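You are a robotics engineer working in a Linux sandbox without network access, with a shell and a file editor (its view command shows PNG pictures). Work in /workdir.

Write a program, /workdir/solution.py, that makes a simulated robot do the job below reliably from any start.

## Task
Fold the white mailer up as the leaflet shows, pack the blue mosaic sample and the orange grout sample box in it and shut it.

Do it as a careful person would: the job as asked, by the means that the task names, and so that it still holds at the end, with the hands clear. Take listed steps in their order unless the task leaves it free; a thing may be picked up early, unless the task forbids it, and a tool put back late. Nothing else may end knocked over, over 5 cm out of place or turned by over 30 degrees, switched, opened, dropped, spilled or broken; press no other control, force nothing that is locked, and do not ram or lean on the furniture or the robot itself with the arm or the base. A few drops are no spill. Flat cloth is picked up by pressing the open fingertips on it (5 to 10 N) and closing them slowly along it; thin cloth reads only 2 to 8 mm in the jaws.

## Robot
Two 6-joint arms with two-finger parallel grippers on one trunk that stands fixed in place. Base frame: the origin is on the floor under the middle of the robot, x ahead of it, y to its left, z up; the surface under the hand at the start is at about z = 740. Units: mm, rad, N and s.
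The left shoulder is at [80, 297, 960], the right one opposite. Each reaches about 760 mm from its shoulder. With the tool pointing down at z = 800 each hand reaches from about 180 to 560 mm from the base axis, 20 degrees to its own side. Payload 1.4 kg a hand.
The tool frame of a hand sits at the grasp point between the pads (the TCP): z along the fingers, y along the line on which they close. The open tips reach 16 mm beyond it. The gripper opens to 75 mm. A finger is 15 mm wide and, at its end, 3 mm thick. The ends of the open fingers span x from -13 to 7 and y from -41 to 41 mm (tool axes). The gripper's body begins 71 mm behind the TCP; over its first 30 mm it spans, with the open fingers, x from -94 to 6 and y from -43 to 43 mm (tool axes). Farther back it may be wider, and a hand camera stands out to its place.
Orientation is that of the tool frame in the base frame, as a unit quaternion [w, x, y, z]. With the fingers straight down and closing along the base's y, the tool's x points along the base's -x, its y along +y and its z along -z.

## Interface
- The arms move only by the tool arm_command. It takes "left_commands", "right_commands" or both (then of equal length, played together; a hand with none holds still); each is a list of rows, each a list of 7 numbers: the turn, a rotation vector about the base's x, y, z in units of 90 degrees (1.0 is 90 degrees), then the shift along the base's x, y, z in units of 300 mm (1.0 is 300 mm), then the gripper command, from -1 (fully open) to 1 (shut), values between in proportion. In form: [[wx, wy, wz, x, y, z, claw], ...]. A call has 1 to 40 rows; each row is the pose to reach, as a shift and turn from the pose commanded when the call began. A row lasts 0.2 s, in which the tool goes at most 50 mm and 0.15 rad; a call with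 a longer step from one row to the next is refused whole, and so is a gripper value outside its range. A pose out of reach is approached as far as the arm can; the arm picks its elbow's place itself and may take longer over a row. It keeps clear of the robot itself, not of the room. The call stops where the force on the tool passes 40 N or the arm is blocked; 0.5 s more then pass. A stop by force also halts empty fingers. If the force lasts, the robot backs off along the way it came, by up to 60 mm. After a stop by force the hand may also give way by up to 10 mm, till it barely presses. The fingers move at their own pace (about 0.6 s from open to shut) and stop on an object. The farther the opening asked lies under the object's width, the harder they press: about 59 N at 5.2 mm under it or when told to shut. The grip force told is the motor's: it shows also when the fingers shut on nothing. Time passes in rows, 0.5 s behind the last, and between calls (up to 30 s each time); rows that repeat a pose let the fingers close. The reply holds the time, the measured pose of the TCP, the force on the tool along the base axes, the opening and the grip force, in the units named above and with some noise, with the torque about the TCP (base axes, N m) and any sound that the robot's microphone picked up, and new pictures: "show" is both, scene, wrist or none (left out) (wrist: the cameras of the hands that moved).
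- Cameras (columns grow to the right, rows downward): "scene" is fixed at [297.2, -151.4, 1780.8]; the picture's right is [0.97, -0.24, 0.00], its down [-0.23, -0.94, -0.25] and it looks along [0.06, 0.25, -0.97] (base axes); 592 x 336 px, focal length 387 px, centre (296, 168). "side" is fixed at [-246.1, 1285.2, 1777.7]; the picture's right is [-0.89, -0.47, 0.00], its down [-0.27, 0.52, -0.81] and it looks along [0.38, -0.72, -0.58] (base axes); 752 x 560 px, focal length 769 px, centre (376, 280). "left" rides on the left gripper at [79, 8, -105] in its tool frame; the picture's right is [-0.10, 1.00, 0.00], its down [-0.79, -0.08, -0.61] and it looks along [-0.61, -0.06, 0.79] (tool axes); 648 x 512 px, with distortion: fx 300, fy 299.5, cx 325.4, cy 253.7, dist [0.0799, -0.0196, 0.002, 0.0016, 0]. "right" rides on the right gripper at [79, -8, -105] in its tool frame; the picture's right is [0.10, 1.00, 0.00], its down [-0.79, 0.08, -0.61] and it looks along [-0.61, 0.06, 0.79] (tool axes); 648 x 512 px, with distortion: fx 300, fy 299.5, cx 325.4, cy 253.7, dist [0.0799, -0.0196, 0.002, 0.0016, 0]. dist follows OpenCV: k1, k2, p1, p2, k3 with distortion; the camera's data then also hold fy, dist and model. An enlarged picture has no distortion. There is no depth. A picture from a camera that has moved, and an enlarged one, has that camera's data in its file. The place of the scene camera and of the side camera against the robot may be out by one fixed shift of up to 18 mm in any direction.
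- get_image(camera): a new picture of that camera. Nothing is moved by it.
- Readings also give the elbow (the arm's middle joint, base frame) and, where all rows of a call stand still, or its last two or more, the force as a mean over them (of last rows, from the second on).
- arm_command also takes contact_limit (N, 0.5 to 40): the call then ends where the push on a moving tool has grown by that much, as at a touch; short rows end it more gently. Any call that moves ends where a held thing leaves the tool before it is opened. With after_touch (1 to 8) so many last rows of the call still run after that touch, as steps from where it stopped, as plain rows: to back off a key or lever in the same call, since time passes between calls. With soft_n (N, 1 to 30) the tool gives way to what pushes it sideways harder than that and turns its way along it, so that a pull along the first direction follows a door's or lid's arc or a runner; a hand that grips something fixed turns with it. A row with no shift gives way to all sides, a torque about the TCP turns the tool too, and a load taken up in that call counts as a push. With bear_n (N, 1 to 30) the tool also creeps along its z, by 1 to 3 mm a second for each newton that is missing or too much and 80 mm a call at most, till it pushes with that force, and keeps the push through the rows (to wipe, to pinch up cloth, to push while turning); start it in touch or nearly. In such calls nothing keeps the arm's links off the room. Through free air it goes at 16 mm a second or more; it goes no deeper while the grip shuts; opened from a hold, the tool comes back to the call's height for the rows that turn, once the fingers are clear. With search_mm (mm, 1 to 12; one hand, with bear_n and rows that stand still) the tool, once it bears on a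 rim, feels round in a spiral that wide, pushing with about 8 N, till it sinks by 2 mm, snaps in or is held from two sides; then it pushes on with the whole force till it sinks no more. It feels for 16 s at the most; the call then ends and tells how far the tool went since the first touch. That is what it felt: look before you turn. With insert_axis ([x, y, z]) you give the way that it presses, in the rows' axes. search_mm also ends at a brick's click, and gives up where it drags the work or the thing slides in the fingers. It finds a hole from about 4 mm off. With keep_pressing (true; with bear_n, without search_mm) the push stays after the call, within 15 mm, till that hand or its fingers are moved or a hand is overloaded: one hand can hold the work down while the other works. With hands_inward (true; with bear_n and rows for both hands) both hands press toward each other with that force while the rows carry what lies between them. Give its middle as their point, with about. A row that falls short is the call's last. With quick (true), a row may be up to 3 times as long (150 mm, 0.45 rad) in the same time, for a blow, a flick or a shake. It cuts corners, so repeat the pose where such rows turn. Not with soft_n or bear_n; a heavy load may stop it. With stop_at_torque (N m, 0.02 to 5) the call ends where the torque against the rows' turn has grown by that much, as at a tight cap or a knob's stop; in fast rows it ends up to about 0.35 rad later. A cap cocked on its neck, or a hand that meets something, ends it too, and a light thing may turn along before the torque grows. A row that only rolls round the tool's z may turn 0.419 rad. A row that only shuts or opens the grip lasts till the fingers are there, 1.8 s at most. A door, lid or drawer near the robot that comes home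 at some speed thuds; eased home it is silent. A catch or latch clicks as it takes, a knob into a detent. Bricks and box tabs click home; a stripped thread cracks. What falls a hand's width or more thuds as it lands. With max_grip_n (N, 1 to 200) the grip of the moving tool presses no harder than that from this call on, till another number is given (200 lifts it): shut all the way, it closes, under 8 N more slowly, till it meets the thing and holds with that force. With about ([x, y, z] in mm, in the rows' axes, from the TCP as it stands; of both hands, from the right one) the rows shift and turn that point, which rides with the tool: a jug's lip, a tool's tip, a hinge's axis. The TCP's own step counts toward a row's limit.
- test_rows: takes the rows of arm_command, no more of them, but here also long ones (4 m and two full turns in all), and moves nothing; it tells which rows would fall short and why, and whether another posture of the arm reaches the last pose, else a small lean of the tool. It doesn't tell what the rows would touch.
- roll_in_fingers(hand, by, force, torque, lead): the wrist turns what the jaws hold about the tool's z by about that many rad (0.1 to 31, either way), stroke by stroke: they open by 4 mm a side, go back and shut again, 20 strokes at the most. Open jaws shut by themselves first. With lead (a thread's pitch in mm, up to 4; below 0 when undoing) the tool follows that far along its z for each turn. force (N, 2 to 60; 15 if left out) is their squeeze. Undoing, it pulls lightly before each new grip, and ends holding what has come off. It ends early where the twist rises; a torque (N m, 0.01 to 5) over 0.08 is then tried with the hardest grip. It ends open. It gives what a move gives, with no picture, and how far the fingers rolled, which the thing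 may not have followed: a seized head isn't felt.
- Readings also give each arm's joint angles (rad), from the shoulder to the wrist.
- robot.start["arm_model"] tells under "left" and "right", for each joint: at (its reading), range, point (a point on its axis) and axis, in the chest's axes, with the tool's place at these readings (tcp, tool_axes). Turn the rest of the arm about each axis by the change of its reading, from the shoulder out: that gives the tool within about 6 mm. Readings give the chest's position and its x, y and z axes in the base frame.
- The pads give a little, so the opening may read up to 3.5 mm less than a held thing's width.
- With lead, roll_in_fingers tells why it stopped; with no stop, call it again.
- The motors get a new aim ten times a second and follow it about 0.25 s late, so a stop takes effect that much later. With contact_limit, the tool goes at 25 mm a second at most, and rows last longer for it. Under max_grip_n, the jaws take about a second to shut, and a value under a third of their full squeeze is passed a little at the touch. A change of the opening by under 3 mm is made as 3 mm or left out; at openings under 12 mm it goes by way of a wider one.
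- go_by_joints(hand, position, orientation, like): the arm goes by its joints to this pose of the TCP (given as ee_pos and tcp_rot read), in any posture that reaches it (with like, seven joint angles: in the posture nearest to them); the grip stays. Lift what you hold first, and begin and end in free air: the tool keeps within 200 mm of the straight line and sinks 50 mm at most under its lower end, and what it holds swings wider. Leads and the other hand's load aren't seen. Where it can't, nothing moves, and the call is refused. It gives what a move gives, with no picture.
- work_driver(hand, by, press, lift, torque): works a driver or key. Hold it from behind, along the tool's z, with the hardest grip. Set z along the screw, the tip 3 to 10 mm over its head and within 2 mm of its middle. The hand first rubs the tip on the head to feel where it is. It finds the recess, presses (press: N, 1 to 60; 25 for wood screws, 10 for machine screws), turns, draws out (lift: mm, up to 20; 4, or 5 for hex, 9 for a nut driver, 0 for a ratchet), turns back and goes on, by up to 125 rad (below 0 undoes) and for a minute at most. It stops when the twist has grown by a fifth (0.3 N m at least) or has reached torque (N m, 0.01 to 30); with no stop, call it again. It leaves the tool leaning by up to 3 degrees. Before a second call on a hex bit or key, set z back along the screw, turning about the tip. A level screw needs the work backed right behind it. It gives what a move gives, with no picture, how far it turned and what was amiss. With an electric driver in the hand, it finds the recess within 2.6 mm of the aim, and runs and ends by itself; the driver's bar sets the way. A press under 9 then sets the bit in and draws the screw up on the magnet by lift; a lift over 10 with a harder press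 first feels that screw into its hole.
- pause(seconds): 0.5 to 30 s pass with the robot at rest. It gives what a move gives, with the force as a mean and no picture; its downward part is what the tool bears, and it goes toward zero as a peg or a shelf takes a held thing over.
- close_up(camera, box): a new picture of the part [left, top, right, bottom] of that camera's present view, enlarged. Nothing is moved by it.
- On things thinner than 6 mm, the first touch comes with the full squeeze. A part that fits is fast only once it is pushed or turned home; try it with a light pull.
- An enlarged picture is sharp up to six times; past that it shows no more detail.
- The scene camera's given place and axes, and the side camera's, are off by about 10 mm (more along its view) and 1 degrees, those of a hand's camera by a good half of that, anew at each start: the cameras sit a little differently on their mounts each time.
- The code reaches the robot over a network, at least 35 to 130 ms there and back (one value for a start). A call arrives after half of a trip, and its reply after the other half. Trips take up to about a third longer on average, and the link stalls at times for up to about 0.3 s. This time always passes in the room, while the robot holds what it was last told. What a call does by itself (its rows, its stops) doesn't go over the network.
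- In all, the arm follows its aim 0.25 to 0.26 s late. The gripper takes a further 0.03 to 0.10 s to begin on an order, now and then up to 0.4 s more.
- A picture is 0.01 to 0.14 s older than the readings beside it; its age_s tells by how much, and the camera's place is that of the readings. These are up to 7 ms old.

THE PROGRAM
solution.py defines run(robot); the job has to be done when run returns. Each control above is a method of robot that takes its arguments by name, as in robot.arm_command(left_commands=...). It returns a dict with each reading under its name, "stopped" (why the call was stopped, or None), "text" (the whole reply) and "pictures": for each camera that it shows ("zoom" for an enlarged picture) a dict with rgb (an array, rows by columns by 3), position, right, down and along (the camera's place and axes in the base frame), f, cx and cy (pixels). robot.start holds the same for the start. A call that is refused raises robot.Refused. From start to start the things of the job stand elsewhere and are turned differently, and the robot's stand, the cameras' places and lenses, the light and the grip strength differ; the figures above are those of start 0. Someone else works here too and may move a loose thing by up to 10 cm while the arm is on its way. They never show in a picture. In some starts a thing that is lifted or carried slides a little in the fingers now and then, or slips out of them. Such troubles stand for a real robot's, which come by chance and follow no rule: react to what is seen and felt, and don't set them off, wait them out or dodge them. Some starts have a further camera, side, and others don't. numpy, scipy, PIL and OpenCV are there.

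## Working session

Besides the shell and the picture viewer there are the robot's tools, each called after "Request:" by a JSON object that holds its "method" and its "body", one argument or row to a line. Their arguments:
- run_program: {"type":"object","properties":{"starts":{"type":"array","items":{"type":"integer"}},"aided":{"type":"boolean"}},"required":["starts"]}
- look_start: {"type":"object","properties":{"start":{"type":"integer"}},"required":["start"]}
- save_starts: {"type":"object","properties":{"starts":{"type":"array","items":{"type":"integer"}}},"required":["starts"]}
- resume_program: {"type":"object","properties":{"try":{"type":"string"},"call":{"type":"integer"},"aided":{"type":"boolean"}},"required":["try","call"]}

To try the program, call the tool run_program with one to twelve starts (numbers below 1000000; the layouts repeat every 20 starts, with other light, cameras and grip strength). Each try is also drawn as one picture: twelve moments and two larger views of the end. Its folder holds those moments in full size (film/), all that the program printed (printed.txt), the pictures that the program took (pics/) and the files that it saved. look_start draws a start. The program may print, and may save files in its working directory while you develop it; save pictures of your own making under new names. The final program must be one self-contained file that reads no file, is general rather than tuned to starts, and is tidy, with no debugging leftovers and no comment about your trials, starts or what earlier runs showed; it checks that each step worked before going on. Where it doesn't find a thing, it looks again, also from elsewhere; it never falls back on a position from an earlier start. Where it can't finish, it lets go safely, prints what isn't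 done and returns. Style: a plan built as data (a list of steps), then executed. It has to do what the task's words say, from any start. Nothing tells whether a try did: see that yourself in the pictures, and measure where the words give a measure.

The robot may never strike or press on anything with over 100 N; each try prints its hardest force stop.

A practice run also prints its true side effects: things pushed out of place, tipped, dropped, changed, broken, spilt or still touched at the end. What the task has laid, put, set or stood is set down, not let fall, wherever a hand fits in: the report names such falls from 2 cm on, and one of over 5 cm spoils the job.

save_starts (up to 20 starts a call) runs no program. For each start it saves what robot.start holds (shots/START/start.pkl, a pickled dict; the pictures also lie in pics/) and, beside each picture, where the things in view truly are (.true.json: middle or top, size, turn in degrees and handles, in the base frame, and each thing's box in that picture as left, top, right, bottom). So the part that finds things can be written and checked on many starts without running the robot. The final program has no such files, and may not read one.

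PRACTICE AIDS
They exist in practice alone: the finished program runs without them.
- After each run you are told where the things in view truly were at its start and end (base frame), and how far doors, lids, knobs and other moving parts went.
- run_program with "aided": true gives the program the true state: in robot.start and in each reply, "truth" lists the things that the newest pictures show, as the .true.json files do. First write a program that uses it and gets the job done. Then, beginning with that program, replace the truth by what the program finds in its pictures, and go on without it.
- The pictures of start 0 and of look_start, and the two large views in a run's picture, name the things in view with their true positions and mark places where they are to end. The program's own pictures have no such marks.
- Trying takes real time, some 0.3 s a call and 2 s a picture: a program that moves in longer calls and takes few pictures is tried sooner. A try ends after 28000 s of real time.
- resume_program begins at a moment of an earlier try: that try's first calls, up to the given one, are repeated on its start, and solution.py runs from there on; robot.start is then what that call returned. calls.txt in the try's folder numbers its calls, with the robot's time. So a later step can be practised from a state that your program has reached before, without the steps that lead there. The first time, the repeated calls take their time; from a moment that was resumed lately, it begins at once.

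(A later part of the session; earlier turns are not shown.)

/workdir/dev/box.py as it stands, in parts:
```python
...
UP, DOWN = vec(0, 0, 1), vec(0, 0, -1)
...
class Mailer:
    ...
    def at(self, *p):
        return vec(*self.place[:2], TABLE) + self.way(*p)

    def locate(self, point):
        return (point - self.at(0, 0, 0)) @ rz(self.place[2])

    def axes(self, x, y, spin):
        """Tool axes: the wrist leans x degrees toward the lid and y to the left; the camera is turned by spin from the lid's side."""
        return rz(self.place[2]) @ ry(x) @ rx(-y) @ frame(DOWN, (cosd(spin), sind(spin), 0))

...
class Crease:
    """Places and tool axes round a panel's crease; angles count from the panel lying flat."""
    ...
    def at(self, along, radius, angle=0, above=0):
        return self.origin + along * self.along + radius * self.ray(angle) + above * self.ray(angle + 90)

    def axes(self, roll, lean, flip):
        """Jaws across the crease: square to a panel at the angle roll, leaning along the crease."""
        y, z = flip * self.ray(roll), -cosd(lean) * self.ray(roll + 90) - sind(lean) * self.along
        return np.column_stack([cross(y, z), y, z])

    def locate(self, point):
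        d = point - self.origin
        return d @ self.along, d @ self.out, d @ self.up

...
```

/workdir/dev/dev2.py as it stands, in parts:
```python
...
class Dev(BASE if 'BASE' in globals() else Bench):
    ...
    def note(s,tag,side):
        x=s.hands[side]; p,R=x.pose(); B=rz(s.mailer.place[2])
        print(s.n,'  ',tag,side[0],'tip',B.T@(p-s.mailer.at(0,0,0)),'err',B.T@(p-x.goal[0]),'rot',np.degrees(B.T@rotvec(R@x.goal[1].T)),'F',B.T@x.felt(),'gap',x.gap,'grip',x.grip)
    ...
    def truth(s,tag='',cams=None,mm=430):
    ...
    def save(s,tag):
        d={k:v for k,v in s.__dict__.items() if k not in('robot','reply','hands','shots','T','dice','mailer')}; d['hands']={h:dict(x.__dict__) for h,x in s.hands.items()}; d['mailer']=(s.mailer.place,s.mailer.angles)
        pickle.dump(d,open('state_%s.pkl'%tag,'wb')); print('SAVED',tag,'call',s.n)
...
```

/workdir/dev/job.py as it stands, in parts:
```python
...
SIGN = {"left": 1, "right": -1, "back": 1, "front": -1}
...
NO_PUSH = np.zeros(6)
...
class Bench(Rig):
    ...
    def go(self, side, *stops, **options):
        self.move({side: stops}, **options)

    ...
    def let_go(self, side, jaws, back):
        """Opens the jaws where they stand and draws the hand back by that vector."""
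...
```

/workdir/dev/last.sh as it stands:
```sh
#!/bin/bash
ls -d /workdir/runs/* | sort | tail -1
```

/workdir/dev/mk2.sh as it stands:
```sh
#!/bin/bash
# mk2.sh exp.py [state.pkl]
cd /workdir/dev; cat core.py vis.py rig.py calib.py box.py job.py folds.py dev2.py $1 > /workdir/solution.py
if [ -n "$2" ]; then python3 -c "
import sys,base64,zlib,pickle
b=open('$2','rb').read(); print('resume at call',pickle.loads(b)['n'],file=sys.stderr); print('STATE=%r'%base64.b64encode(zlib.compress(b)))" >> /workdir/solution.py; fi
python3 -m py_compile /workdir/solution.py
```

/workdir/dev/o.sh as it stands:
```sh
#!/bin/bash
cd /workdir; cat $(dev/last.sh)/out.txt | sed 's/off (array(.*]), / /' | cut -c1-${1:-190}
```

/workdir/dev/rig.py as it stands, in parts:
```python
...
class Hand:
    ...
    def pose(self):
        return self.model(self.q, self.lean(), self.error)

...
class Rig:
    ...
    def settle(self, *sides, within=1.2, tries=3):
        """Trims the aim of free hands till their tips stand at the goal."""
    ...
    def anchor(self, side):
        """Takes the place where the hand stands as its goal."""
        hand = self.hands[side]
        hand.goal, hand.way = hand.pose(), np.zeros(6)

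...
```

```bash
cd /workdir/dev
cat > x1.py <<'E'
def exp(g):
    def rep(t,s): g.note(t,s); _,a=g.truth('',['scene']); return a.get(s+' top',0)>76
    for s,lean,F in (('right',-33,13),('left',-29,18)):
        h=g.hands[s]; g.anchor(s); tip,R=h.goal; c=Crease(g.mailer,s+' outer'); a0,o0,u0=c.locate(tip)
        g.go(s,(None,None,14,NO_PUSH),rest=1,max_grip_n=200)
        g.go(s,(tip+6*UP,),rest=1)
        g.go(s,(None,None,0),rest=6,max_grip_n=F); rep('shut',s)
        g.anchor(s); t=h.goal[0]
        for d in (15,22,29):
            g.go(s,(t,None,None,d*DOWN),rest=1); rep('push %d'%d,s)
            if h.pose()[0][2]<t[2]-5: break
        g.anchor(s); g.go(s,(None,None,None,2*DOWN),rest=1); g.anchor(s); g.go(s,(None,None,26,NO_PUSH),rest=2,max_grip_n=200); rep('open',s)
        if s=='right':
            g.go(s,(h.goal[0]+70*UP,),step=20); R0=c.axes(0,-20,SIGN[s]); p=c.at(a0,o0-2.5,0,67)
            g.go(s,(p+15*UP,R0,0),rest=3); g.settle(s); g.go(s,(p+3*UP,))
            for d in (6,14,24):
                g.go(s,(p,None,None,d*DOWN),rest=2); rep('roof %d'%d,s)
            g.let_go(s,0,40*UP); rep('off',s)
    g.truth('end'); g.save('i')
E
./mk2.sh x1.py ../runs/058_start3/state_h.pkl
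```

```text
resume at call 355
```

Request:
{"method": "resume_program", "body": {
  "try": "058_start3",
  "call": 355,
  "aided": true
}}

```text
start 3: the program ran to its end; ended at 456 s after 9 calls; force stops 1, the hardest at 40 N; side effects: sample mailer is still touched; sample mailer right side is still touched; sample mailer right inner is still touched; sample mailer left side is still touched; sample mailer left inner is still touched; picture: runs/062_start3/film.png
truly, at the start (base frame, mm): white mailer middle [397.0, 145.0, 741.0], turned -91.0 degrees; blue mosaic sample middle [439.0, -185.0, 760.0], turned -83.0 degrees; white mailer inside top [401.0, 145.0, 743.0], turned -91.0 degrees; orange grout sample box middle [528.0, -176.0, 761.0], turned -88.0 degrees; white mailer front wall middle [302.0, 147.0, 741.0], turned to 0.0 degrees (shut 90.0, open 0.0); white mailer left front ear middle [305.0, 275.0, 741.0], turned to -0.0 degrees (shut 90.0, open 0.0); white mailer left outer wall middle [400.0, 280.0, 741.0], turned to 0.0 degrees (shut 90.0, open 0.0); white mailer left wall top middle [400.0, 314.0, 741.0], turned to 0.0 degrees (shut 90.0, open 0.0); white mailer back wall middle [493.0, 143.0, 741.0], turned to -0.0 degrees (shut 90.0, open 0.0); white mailer left back ear middle [494.0, 271.0, 741.0], turned to 0.0 degrees (shut 90.0, open 0.0); white mailer right front ear middle [300.0, 18.0, 741.0], turned to -0.0 degrees (shut 90.0, open 0.0); white mailer left inner wall middle [401.0, 349.0, 741.0], turned to 0.0 degrees (shut 90.0, open 0.0); white mailer right outer wall middle [394.0, 10.0, 741.0], turned to 0.0 degrees (shut 90.0, open 0.0); blue work shorts middle [514.0, -368.0, 772.0], its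 own corners (two of the hem, then the upper outer ends) [[554.0, -320.0, 741.0], [444.0, -340.0, 741.0], [427.0, -317.0, 766.0], [557.0, -277.0, 745.0]], the middle of its top edge [429.0, -360.0, 785.0], 20% lying open; white mailer right wall top middle [393.0, -25.0, 741.0], turned to 0.0 degrees (shut 90.0, open 0.0); white mailer right back ear middle [489.0, 14.0, 741.0], turned to 0.0 degrees (shut 90.0, open 0.0)
truly, at the end (base frame, mm): white mailer middle [403.0, 225.0, 742.0], turned -74.0 degrees; blue mosaic sample middle [439.0, -185.0, 760.0], turned -83.0 degrees; orange grout sample box middle [528.0, -176.0, 761.0], turned -88.0 degrees; white mailer left inner wall middle [376.0, 318.0, 776.0], turned to 111.7 degrees (shut 90.0, open 0.0); white mailer left outer wall middle [374.0, 324.0, 773.0], turned to 90.3 degrees (shut 90.0, open 0.0); white mailer right outer wall middle [432.0, 126.0, 773.0], turned to 90.0 degrees (shut 90.0, open 0.0); white mailer right inner wall middle [430.0, 132.0, 776.0], turned to 109.1 degrees (shut 90.0, open 0.0); white mailer left front ear middle [338.0, 310.0, 775.0], turned to 89.9 degrees (shut 90.0, open 0.0); white mailer right front ear middle [393.0, 118.0, 775.0], turned to 89.6 degrees (shut 90.0, open 0.0); white mailer left wall top middle [375.0, 321.0, 806.0], turned to 68.3 degrees (shut 90.0, open 0.0); white mailer right wall top middle [431.0, 129.0, 806.0], turned to 71.0 degrees (shut 90.0, open 0.0); white mailer left back ear middle [411.0, 332.0, 774.0], turned to 89.8 degrees (shut 90.0, open 0.0); white mailer right back ear middle [467.0, 139.0, 774.0], turned to 89.6 degrees (shut 90.0, open 0.0); white mailer front wall middle [338.0, 206.0, 773.0], turned to 83.4 degrees (shut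 90.0, open 0.0); white mailer left lid wing middle [442.0, 357.0, 868.0], turned to 0.1 degrees (shut 90.0, open 0.0); white mailer back wall middle [467.0, 244.0, 773.0], turned to 85.6 degrees (shut 90.0, open 0.0)
truly, parts that move: white mailer front wall turns from 90 (shut) to 0 (open) degrees: 0 at the start, 0 to 83.4 on the way, 83.4 at the end; white mailer left front ear turns from 90 (shut) to 0 (open) degrees: -0 at the start, -0 to 89.9 on the way, 89.9 at the end; white mailer left outer wall turns from 90 (shut) to 0 (open) degrees: 0 at the start, 0 to 90.3 on the way, 90.3 at the end; white mailer left wall top turns from 90 (shut) to 0 (open) degrees: 0 at the start, 0 to 68.4 on the way, 68.3 at the end; white mailer back wall turns from 90 (shut) to 0 (open) degrees: -0 at the start, -0 to 85.6 on the way, 85.6 at the end; white mailer left back ear turns from 90 (shut) to 0 (open) degrees: 0 at the start, 0 to 89.9 on the way, 89.8 at the end; white mailer right front ear turns from 90 (shut) to 0 (open) degrees: -0 at the start, -0 to 89.8 on the way, 89.6 at the end; white mailer left inner wall turns from 90 (shut) to 0 (open) degrees: 0 at the start, 0 to 111.7 on the way, 111.7 at the end
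```

```bash
cd /workdir/dev; ./o.sh 230 | sed 's/off (array(\([^)]*\))/\1/; s/LBE=[0-9.]* LFE=[0-9.]* //' | cut -c1-190
```

```text
358    shut r tip [  2.1 -97.4  25.2] err [ 0.8 -1.1 -5.2] rot [-0.2  0.   0. ] F [-1.2 -0.9  3. ] gap 9.0 grip 14.2
359 t=0  box [403.5 230.4  17.2]  742.0, 0) B=85.6 F=83.3 LI=111.7 LO=90.3 LT=68.4 RBE=89.8 RFE=89.8 RI=110.9 RO=90.2 RT=69.1
360    push 15 r tip [  1.7 -95.7  27.3] err [-0.4  1.7  2.1] rot [-0.2 -0.1  0.3] F [  0.4   0.6 -16.8] gap 9.0 grip 13.8
361 t=0  box [403.5 230.4  17.2]  741.0, 0) B=85.6 F=83.3 LI=111.7 LO=90.3 LT=68.3 RBE=89.8 RFE=89.8 RI=110.7 RO=90.2 RT=69.3
362    push 22 r tip [  0.3 -97.7  22.1] err [-1.8 -0.3 -3. ] rot [-0.3  0.   0.2] F [ -0.7  -0.7 -20.6] gap 9.1 grip 15.6
363 t=0  box [403.5 230.4  17.2]  741.0, 0) B=85.6 F=83.4 LI=111.7 LO=90.3 LT=68.3 RBE=89.7 RFE=89.7 RI=109.8 RO=90.1 RT=70.2
TEXT 364 ['stopped in row 3 (right hand): the force on the tool passed its limit at 40 N (the readings are from after the stop); the commanded pose is now the measured one'] stopped in row 3
^^^^^^^^^^^^^^^
  File "solution.py", line 322, in move
    self.send({s: a + [a[-1]] * rest for s, a in aims.items()}, **options)
    ~~~~~~~~~^^^^^^^^^^^^^^^^^^^^^^^^^^^^^^^^^^^^^^^^^^^^^^^^^^^^^^^^^^^^^
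  File "solution.py", line 293, in send
    raise Trouble("the arm was stopped: " + halted)
<run_path>.Trouble: the arm was stopped: stopped in row 3 (right hand): the force on the tool passed its limit at 40 N (the readings are from after the stop); the commanded pose is now the m
```

```bash
cd /workdir/dev; ls -la; cat mk2.sh
```

```text
total 152
drwxr-xr-x 3 agent agent  4096 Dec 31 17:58 .
drwxr-xr-x 8 agent agent  4096 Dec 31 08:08 ..
-rw-r--r-- 1 agent agent  6892 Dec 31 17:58 box.py
-rw-r--r-- 1 agent agent  6531 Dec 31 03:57 calib.py
-rw-r--r-- 1 agent agent  3954 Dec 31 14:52 core.py
-rw-r--r-- 1 agent agent  6351 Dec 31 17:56 dev2.py
-rw-r--r-- 1 agent agent  1845 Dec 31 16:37 dp.py
-rw-r--r-- 1 agent agent  1933 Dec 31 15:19 draw.py
-rw-r--r-- 1 agent agent  3223 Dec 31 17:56 dry2.py
-rw-r--r-- 1 agent agent 17681 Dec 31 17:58 folds.py
-rw-r--r-- 1 agent agent  7828 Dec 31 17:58 job.py
-rwxr-xr-x 1 agent agent    51 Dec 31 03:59 last.sh
-rwxr-xr-x 1 agent agent   426 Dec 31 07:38 mk2.sh
-rw-r--r-- 1 agent agent   616 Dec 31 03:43 mont.py
-rwxr-xr-x 1 agent agent   103 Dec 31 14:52 o.sh
drwxr-xr-x 2 agent agent  4096 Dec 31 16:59 old
-rw-r--r-- 1 agent agent   921 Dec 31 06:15 ortho.py
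-rw-r--r-- 1 agent agent  1167 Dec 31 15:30 pl.py
-rw-r--r-- 1 agent agent  1377 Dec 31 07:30 plan0.py
-rw-r--r-- 1 agent agent 10862 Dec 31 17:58 rig.py
-rw-r--r-- 1 agent agent  1156 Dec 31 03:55 vis.py
-rw-r--r-- 1 agent agent   709 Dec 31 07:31 wr.py
-rw-r--r-- 1 agent agent  1110 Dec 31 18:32 x1.py
-rw-r--r-- 1 agent agent  1285 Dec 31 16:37 x2.py
-rw-r--r-- 1 agent agent  1140 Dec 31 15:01 x3.py
#!/bin/bash
# mk2.sh exp.py [state.pkl]
cd /workdir/dev; cat core.py vis.py rig.py calib.py box.py job.py folds.py dev2.py $1 > /workdir/solution.py
if [ -n "$2" ]; then python3 -c "
import sys,base64,zlib,pickle
b=open('$2','rb').read(); print('resume at call',pickle.loads(b)['n'],file=sys.stderr); print('STATE=%r'%base64.b64encode(zlib.compress(b)))" >> /workdir/solution.py; fi
python3 -m py_compile /workdir/solution.py
```

```bash
cd /workdir/dev; cat core.py vis.py rig.py
```

```text
import math
import re
from itertools import product
import numpy as np
import cv2
from scipy.ndimage import map_coordinates
from scipy.spatial.distance import cdist
from scipy.spatial.transform import Rotation

# ---------------------------------------------------------------- geometry

def vec(*a):
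    return np.array(a, float)


def unit(v):
    v = np.asarray(v, float)
    return v / np.linalg.norm(v)


def cross(a, b):
    return vec(a[1] * b[2] - a[2] * b[1], a[2] * b[0] - a[0] * b[2], a[0] * b[1] - a[1] * b[0])


def rot(w):
    return cv2.Rodrigues(np.asarray(w, float))[0]


def rotvec(R):
    return Rotation.from_matrix(R).as_rotvec()


def rx(deg):
    return rot([math.radians(deg), 0, 0])


def ry(deg):
    return rot([0, math.radians(deg), 0])


def rz(deg):
    return rot([0, 0, math.radians(deg)])


def sind(deg):
    return math.sin(math.radians(deg))


def cosd(deg):
    return math.cos(math.radians(deg))


def frame(z, x):
    """Tool axes with the fingers along z and the camera's side toward x."""
    z = unit(z)
    x = unit(np.asarray(x, float) - z * np.dot(x, z))
    return np.column_stack([x, cross(z, x), z])


# ---------------------------------------------------------------- the arms

TIP = 16.0
TABLE = 740.0
SHOULDER = {"left": vec(60, 300, 960), "right": vec(60, -300, 960)}
Q_MIN = vec(-2.58, -1.535, 0.40, -1.535, -1.535, -2.059)
Q_MAX = vec(2.58, 2.059, 3.054, 1.535, 1.535, 2.059)
FLANGE = np.array([[0, 0, 1.0], [0, 1, 0], [-1, 0, 0]])
STIFFNESS = vec(80, 80, 80, 10, 10, 10)
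DEAD_BAND = vec(0.0045, 0.014, 0.011, 0.009, 0.009, 0.007)
SAG = vec(0, -0.003, 0, -0.002, -0.001, 0)


def chain(side, q):
    """Fingertip, tool axes, and each joint's point and axis."""
    R = rot([0, 0, q[0]])
    across = R[:, 1]
    shoulder = SHOULDER[side] + 20 * R[:, 0]
    elbow = shoulder + R @ rot([0, q[1], 0]) @ vec(0, 0, 264)
    wrist = elbow + R @ rot([0, q[1] + q[2] - math.pi / 2, 0]) @ vec(245, 0, 60)
    R = R @ rot([0, q[1] + q[2] + q[3] - math.pi / 2, 0])
    centre, yaw_axis = wrist + 74 * R[:, 0], R[:, 2]
    R = R @ rot([0, 0, q[4]]) @ rot([q[5], 0, 0]) @ FLANGE
    points = np.array([SHOULDER[side], shoulder, elbow, wrist, centre, centre])
    axes = np.array([vec(0, 0, 1), across, across, across, yaw_axis, R[:, 2]])
    return centre + R @ vec(44, 0, 166.3 + TIP), R, points, axes


def solve(side, tip, R):
    """Joint angles that put the fingertip there, or None."""
    w = tip - R @ vec(44, 0, 166.3 + TIP) - SHOULDER[side]
    q1 = math.atan2(w[1], w[0])
    local = rot([0, 0, -q1]) @ R
    q5 = math.asin(np.clip(local[1, 2], -1, 1))
    pitch = math.atan2(-local[2, 2], local[0, 2])
    r, h = math.hypot(w[0], w[1]) - 20 - 74 * math.cos(pitch), w[2] + 74 * math.sin(pitch)
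    fore = math.hypot(245, 60)
    c = (r * r + h * h - 264 ** 2 - fore ** 2) / (2 * 264 * fore)
    if abs(c) > 1:
        return None
    bend = math.acos(c)
    q2 = math.atan2(r, h) - math.atan2(fore * math.sin(bend), 264 + fore * math.cos(bend))
    q3 = bend + math.atan2(60, 245)
    q4 = (pitch - q2 - q3 + 1.5 * math.pi) % (2 * math.pi) - math.pi
    roll = (rot([0, pitch, 0]) @ rot([0, 0, q5])).T @ local @ FLANGE.T
    return vec(q1, q2, q3, q4, q5, math.atan2(roll[2, 1], roll[1, 1]))


def slack(q):
    """How far (rad) a posture is from the nearest joint limit."""
    return -9.0 if q is None else min((q - Q_MIN).min(), (Q_MAX - q).min())


def jacobian(side, q):
    tip, _, points, axes = chain(side, q)
    return np.vstack([np.cross(axes, tip - points).T, axes.T])


def gravity_torque(side, q):
    tip, R, P, A = chain(side, q)
    centres = np.array([(P[1] + P[2]) / 2, (P[2] + P[3]) / 2, (P[3] + P[4]) / 2, P[4], tip + R @ vec(-40, 0, -100)])
    weights = vec(1.47, 0.98, 0.47, 0.4, 0.72) * 9.81e-3
    torque = np.zeros(6)
    for j in range(1, 6):
        arm = weights[j - 1:] @ (centres[j - 1:] - P[j])
        torque[j] = arm[0] * A[j][1] - arm[1] * A[j][0]
    return torque


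# ---------------------------------------------------------------- cameras

def axes_of(pic):
    return Rotation.from_matrix(np.column_stack([pic["right"], pic["down"], pic["along"]])).as_matrix()


def project(pic, Q):
    """Pixels of points given in the camera's frame."""
    z = np.maximum(Q[..., 2], 1e-3)
    x, y = Q[..., 0] / z, Q[..., 1] / z
    if "dist" in pic:
        k1, k2, p1, p2, k3 = pic["dist"]
        r2 = np.minimum(x * x + y * y, 2.5)
        d = 1 + k1 * r2 + k2 * r2 ** 2 + k3 * r2 ** 3
        x, y = x * d + 2 * p1 * x * y + p2 * (r2 + 2 * x * x), y * d + p1 * (r2 + 2 * y * y) + 2 * p2 * x * y
    return np.stack([pic["cx"] + pic["f"] * x, pic["cy"] + pic.get("fy", pic["f"]) * y], -1)


def rays(pic, uv):
    K = np.array([[pic["f"], 0, pic["cx"]], [0, pic.get("fy", pic["f"]), pic["cy"]], [0, 0, 1.0]])
    xy = cv2.undistortPoints(np.asarray(uv, float).reshape(-1, 1, 2), K, np.array(pic.get("dist", [0] * 5), float))
    return np.column_stack([xy.reshape(-1, 2), np.ones(len(xy))])


def sample(image, uv, order=1):
    return map_coordinates(image, [uv[..., 1] - 0.5, uv[..., 0] - 0.5], order=order, mode="nearest")


# ---------------------------------------------------------------- the hands

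WIDE = 75.0
ERROR_PRIOR = vec(*[0] * 12, 0.6e-3, 1e-3, 10e-3, 3e-3, 0, 0, 0, 0, -0.006)
ERROR_SIGMA = vec(0.02, 0.02, 0.02, 0.05, 0.05, 0.06, 6, 6, 6, 0.008, 0.008, 0.008,
                  0.5e-3, 1e-3, 3e-3, 3e-3, 2, 2, 1.5, 0.003, 0.003)
PLAY = vec(0.0025, 0.0006, 0, 0, 0.0012, 0.001)
FLEX = vec(0.06, 0.06, 0.07, 0.08, 0.06, 0.06)


def rows_between(side, q0, q1):
    """How many rows a straight way in the joints needs."""
    fastest = 0
    poses = [chain(side, q0 + (q1 - q0) * t)[:2] for t in np.linspace(0, 1, 9 if np.abs(q1 - q0).max() > 0.1 else 2)]
    for (p0, R0), (p1, R1) in zip(poses, poses[1:]):
        shift = np.linalg.norm(p1 - p0 - TIP * (R1 - R0)[:, 2])
        fastest = max(fastest, shift / 44, np.linalg.norm(rotvec(R1 @ R0.T)) / 0.135)
    return max(1, math.ceil(fastest * (len(poses) - 1)))


class Hand:
    """One arm: its readings, what it was last told, and how its readings err."""

    def __init__(self, side, start):
        self.side = side
        self.error = ERROR_PRIOR.copy()
        self.read(start)
        self.aim = self.q.copy()
        self.way = np.zeros(6)
        self.jaws = min(self.gap, WIDE)
        self.push = np.zeros(6)
        self.goal = self.pose()
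        pic, (tip, R, _, _) = start["pictures"][side], chain(side, self.q)
        self.mount = R.T @ (pic["position"] - tip), R.T @ axes_of(pic)

    def read(self, reply):
        j, s = reply[self.side + "_joint angles"], (-1 if self.side == "left" else 1)
        q = vec(s * j[0], j[1], j[3], j[4], -s * (j[5] - math.pi / 2), s * j[6])
        self.q = q
        self.gap = reply[self.side + "_finger_gap"]
        self.grip = reply[self.side + "_grip_force"]
        self.force = np.array(reply[self.side + "_ft_force"], float)

    def drift(self, q, error):
        return error[:6] + vec(0, *error[12:16], 0) * gravity_torque(self.side, q)

    def model(self, q, give, error):
        """True fingertip pose for these motor angles."""
        tip, R, _, _ = chain(self.side, q + self.drift(q, error) - give)
        tilt, foot = rot([*error[19:21], 0]), SHOULDER[self.side]
        return foot + error[16:19] + tilt @ (tip - foot), tilt @ R

    def lean(self):
        """How far the links trail their motors, by play and by bending under a push."""
        lag = self.aim - self.q
        return PLAY * np.tanh(lag / 0.003) + FLEX * (lag - np.clip(lag, SAG - DEAD_BAND, SAG + DEAD_BAND))

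    def pose(self):
        return self.model(self.q, self.lean(), self.error)

    def felt(self):
        """The force with which the fingertip pushes, as the joints' lag shows it."""
        A = jacobian(self.side, self.q)[:3].T / 1000 / (STIFFNESS * DEAD_BAND)[:, None]
        return np.linalg.solve(A.T @ A + 0.01 * np.eye(3), A.T @ ((self.aim - self.q - SAG) / DEAD_BAND))

    def lens(self, error):
        return self.mount[0] + error[6:9], rot(error[9:12]) @ self.mount[1]

    def camera(self):
        (tip, R), (p, C) = self.pose(), self.lens(self.error)
        return tip + R @ p, R @ C

    def posture(self, tip, R):
        """Motor angles for a true fingertip pose, or None."""
        tilt, foot = rot([*self.error[19:21], 0]), SHOULDER[self.side]
        q = solve(self.side, foot + tilt.T @ (tip - foot - self.error[16:19]), tilt.T @ R)
        return None if q is None else q - self.drift(q, self.error)

    def rows(self, aims):
        """Rows of an arm command for a list of (joint aim, jaws)."""
        (p0, R0, _, _), rows = chain(self.side, self.aim), []
        for q, jaws in aims:
            p, R, _, _ = chain(self.side, q)
            shift = p - p0 - TIP * (R - R0)[:, 2]
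            rows.append(np.r_[rotvec(R @ R0.T) / (math.pi / 2), shift / 300, np.clip(1 - 2 * jaws / WIDE, -1, 1)].tolist())
        return rows


class Trouble(Exception):
    pass


class Rig:
    """Both hands, moved along true fingertip paths in spite of soft, sticky joints."""

    def __init__(self, robot):
        self.robot = robot
        self.reply = robot.start
        self.hands = {side: Hand(side, robot.start) for side in SHOULDER}
        self.views = {k: v for k, v in robot.start["pictures"].items() if k not in SHOULDER}

    def call(self, name, **args):
        self.reply = getattr(self.robot, name)(**args)
        if "left_ee_pos" in self.reply:
            for hand in self.hands.values():
                hand.read(self.reply)
        return self.reply

    def send(self, aims, tries=5, **options):
        """Plays lists of (joint aim, jaws), one list for each moving hand; card that slides off a finger does not end them."""
        count = max(len(a) for a in aims.values())
        aims = {s: a + [a[-1]] * (count - len(a)) for s, a in aims.items()}
        steps = {s: [] for s in aims}
        last = {s: self.hands[s].aim for s in aims}
        for k in range(count):
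            parts = max(rows_between(s, last[s], a[k][0]) for s, a in aims.items())
            for s, a in aims.items():
                steps[s] += [(last[s] + (a[k][0] - last[s]) * (i + 1) / parts, a[k][1]) for i in range(parts)]
                last[s] = a[k][0]
        total = len(next(iter(steps.values())))
        for first in range(0, total, 40):
            args = {s + "_commands": self.hands[s].rows(a[first:first + 40]) for s, a in steps.items()}
            reply = self.call("arm_command", **args, **(options if first + 40 >= total else {}))
            halted = reply["stopped"] or ("short" in reply["text"] and reply["text"])
            for s, a in steps.items():
                hand = self.hands[s]
                hand.aim, hand.jaws = a[first:first + 40][-1]
                if halted:
                    hand.aim = hand.q.copy()
            if halted and "left the tool" in halted and tries:
                row = re.search(r"row (\d+)", reply["text"])
                done = min(first + int(row[1]) - 1, total - 1) if row else first
                return self.send({s: a[done:] for s, a in steps.items()}, tries - 1, **options)
            if halted:
                for s in steps:
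                    self.hands[s].goal, self.hands[s].push = self.hands[s].pose(), np.zeros(6)
                raise Trouble("the arm was stopped: " + halted)

    def aims_along(self, side, stops, step=30.0, turn=7.0):
        """Joint aims through stops (tip, axes, jaws, push); None keeps the last value."""
        hand = self.hands[side]
        (tip0, R0), jaws, push0 = hand.goal, hand.jaws, hand.push
        q0, out = hand.q, []
        for stop in stops:
            tip, R, jaws, push = [b if a is None else a for a, b in zip([*stop, None, None, None], (tip0, R0, jaws, push0))]
            push, w = np.r_[push, 0, 0, 0, 0, 0][:6], rotvec(R @ R0.T)
            n = max(1, math.ceil(np.linalg.norm(tip - tip0) / step), math.ceil(math.degrees(np.linalg.norm(w)) / turn),
                    math.ceil(np.linalg.norm((push - push0)[:3]) / 4))
            for t in np.arange(1, n + 1) / n:
                q = hand.posture(tip0 + t * (tip - tip0), rot(t * w) @ R0)
                if slack(q) < 0:
                    raise Trouble("the %s hand cannot reach %s" % (side, np.round(tip)))
                hand.way = np.clip(hand.way + (q - q0) / 0.0015, -1, 1)
                free = q + SAG + (DEAD_BAND + PLAY) * hand.way
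                lead = jacobian(side, q).T @ (push0 + t * (push - push0)) / 1000 * (1 + FLEX) / STIFFNESS
                while np.abs(lead).max() > 0.01 and trunk_room(arm_balls(side, free + lead, jaws)).min() < 0:
                    lead *= 0.9
                out.append((np.clip(free + lead, Q_MIN, Q_MAX), jaws))
                q0 = q
            tip0, R0, push0 = tip, R, push
        hand.goal, hand.push = (tip0, R0), push0
        return out

    def move(self, paths, step=30.0, turn=7.0, rest=1, **options):
        aims = {s: self.aims_along(s, stops, step, turn) for s, stops in paths.items()}
        self.send({s: a + [a[-1]] * rest for s, a in aims.items()}, **options)

    def swing(self, side, postures, jaws=None, **options):
        """Goes by the joints through these postures, in free air."""
        hand, aims = self.hands[side], []
        for q0, q in zip([hand.q, *postures], postures):
            hand.way = np.clip((q - q0) / 0.0015, -1, 1)
            aims.append((q + SAG + DEAD_BAND * hand.way, hand.jaws if jaws is None else jaws))
        hand.goal, hand.push = hand.model(postures[-1], PLAY * hand.way, hand.error), np.zeros(6)
        self.send({side: aims + aims[-1:]}, **options)

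    def settle(self, *sides, within=1.2, tries=3):
        """Trims the aim of free hands till their tips stand at the goal."""
        for _ in range(tries):
            aims = {}
            for s in sides:
                hand = self.hands[s]
                if np.linalg.norm(hand.pose()[0] - hand.goal[0]) < within:
                    continue
                miss = hand.posture(*hand.goal) - hand.posture(*hand.pose())
                way = np.sign(miss) * (np.abs(miss) * np.linalg.norm(jacobian(s, hand.q)[:3], axis=0) > 0.4)
                lead = way * np.maximum(way * (hand.aim - hand.q), 0.8 * DEAD_BAND + way * SAG)
                hand.way = np.where(way == 0, hand.way, way)
                aims[s] = [(np.clip(np.where(way == 0, hand.aim, hand.q + miss + lead), Q_MIN, Q_MAX), hand.jaws)] * 2
            if not aims:
                return
            self.send(aims)

    def track(self, side, stops, most=8.0, **options):
        """Goes through the stops one by one, and pushes harder, by most newtons at most, where the tip falls behind."""
        hand, extra = self.hands[side], np.zeros(6)
        for tip, R, jaws, push in stops:
            self.move({side: [(tip, R, jaws, np.r_[push, 0, 0, 0][:6] + extra)]}, **{"rest": 0, **options})
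            J = jacobian(side, hand.q)[:3]
            extra[:3] += np.linalg.solve(J / STIFFNESS @ J.T / 1000 + 0.8 * np.eye(3), hand.goal[0] - hand.pose()[0])
            extra *= most / max(most, np.linalg.norm(extra))
            self.note("track %s" % np.round(extra[:3], 1), side); self.peek()

    def anchor(self, side):
        """Takes the place where the hand stands as its goal."""
        hand = self.hands[side]
        hand.goal, hand.way = hand.pose(), np.zeros(6)

    def touch(self, side, way, far, force=5.0, step=1.5):
        """Feels along way till the tip meets something; returns whether it did."""
        hand = self.hands[side]
        start, R = hand.goal
        for k in range(1, int(far / step) + 1):
            before = hand.pose()[0]
            self.move({side: [(start + way * step * k, R)]}, rest=0)
            if k > 1 and hand.felt() @ way > force and (hand.pose()[0] - before) @ way < 0.5 * step:
                self.anchor(side)
                return True
        return False
```

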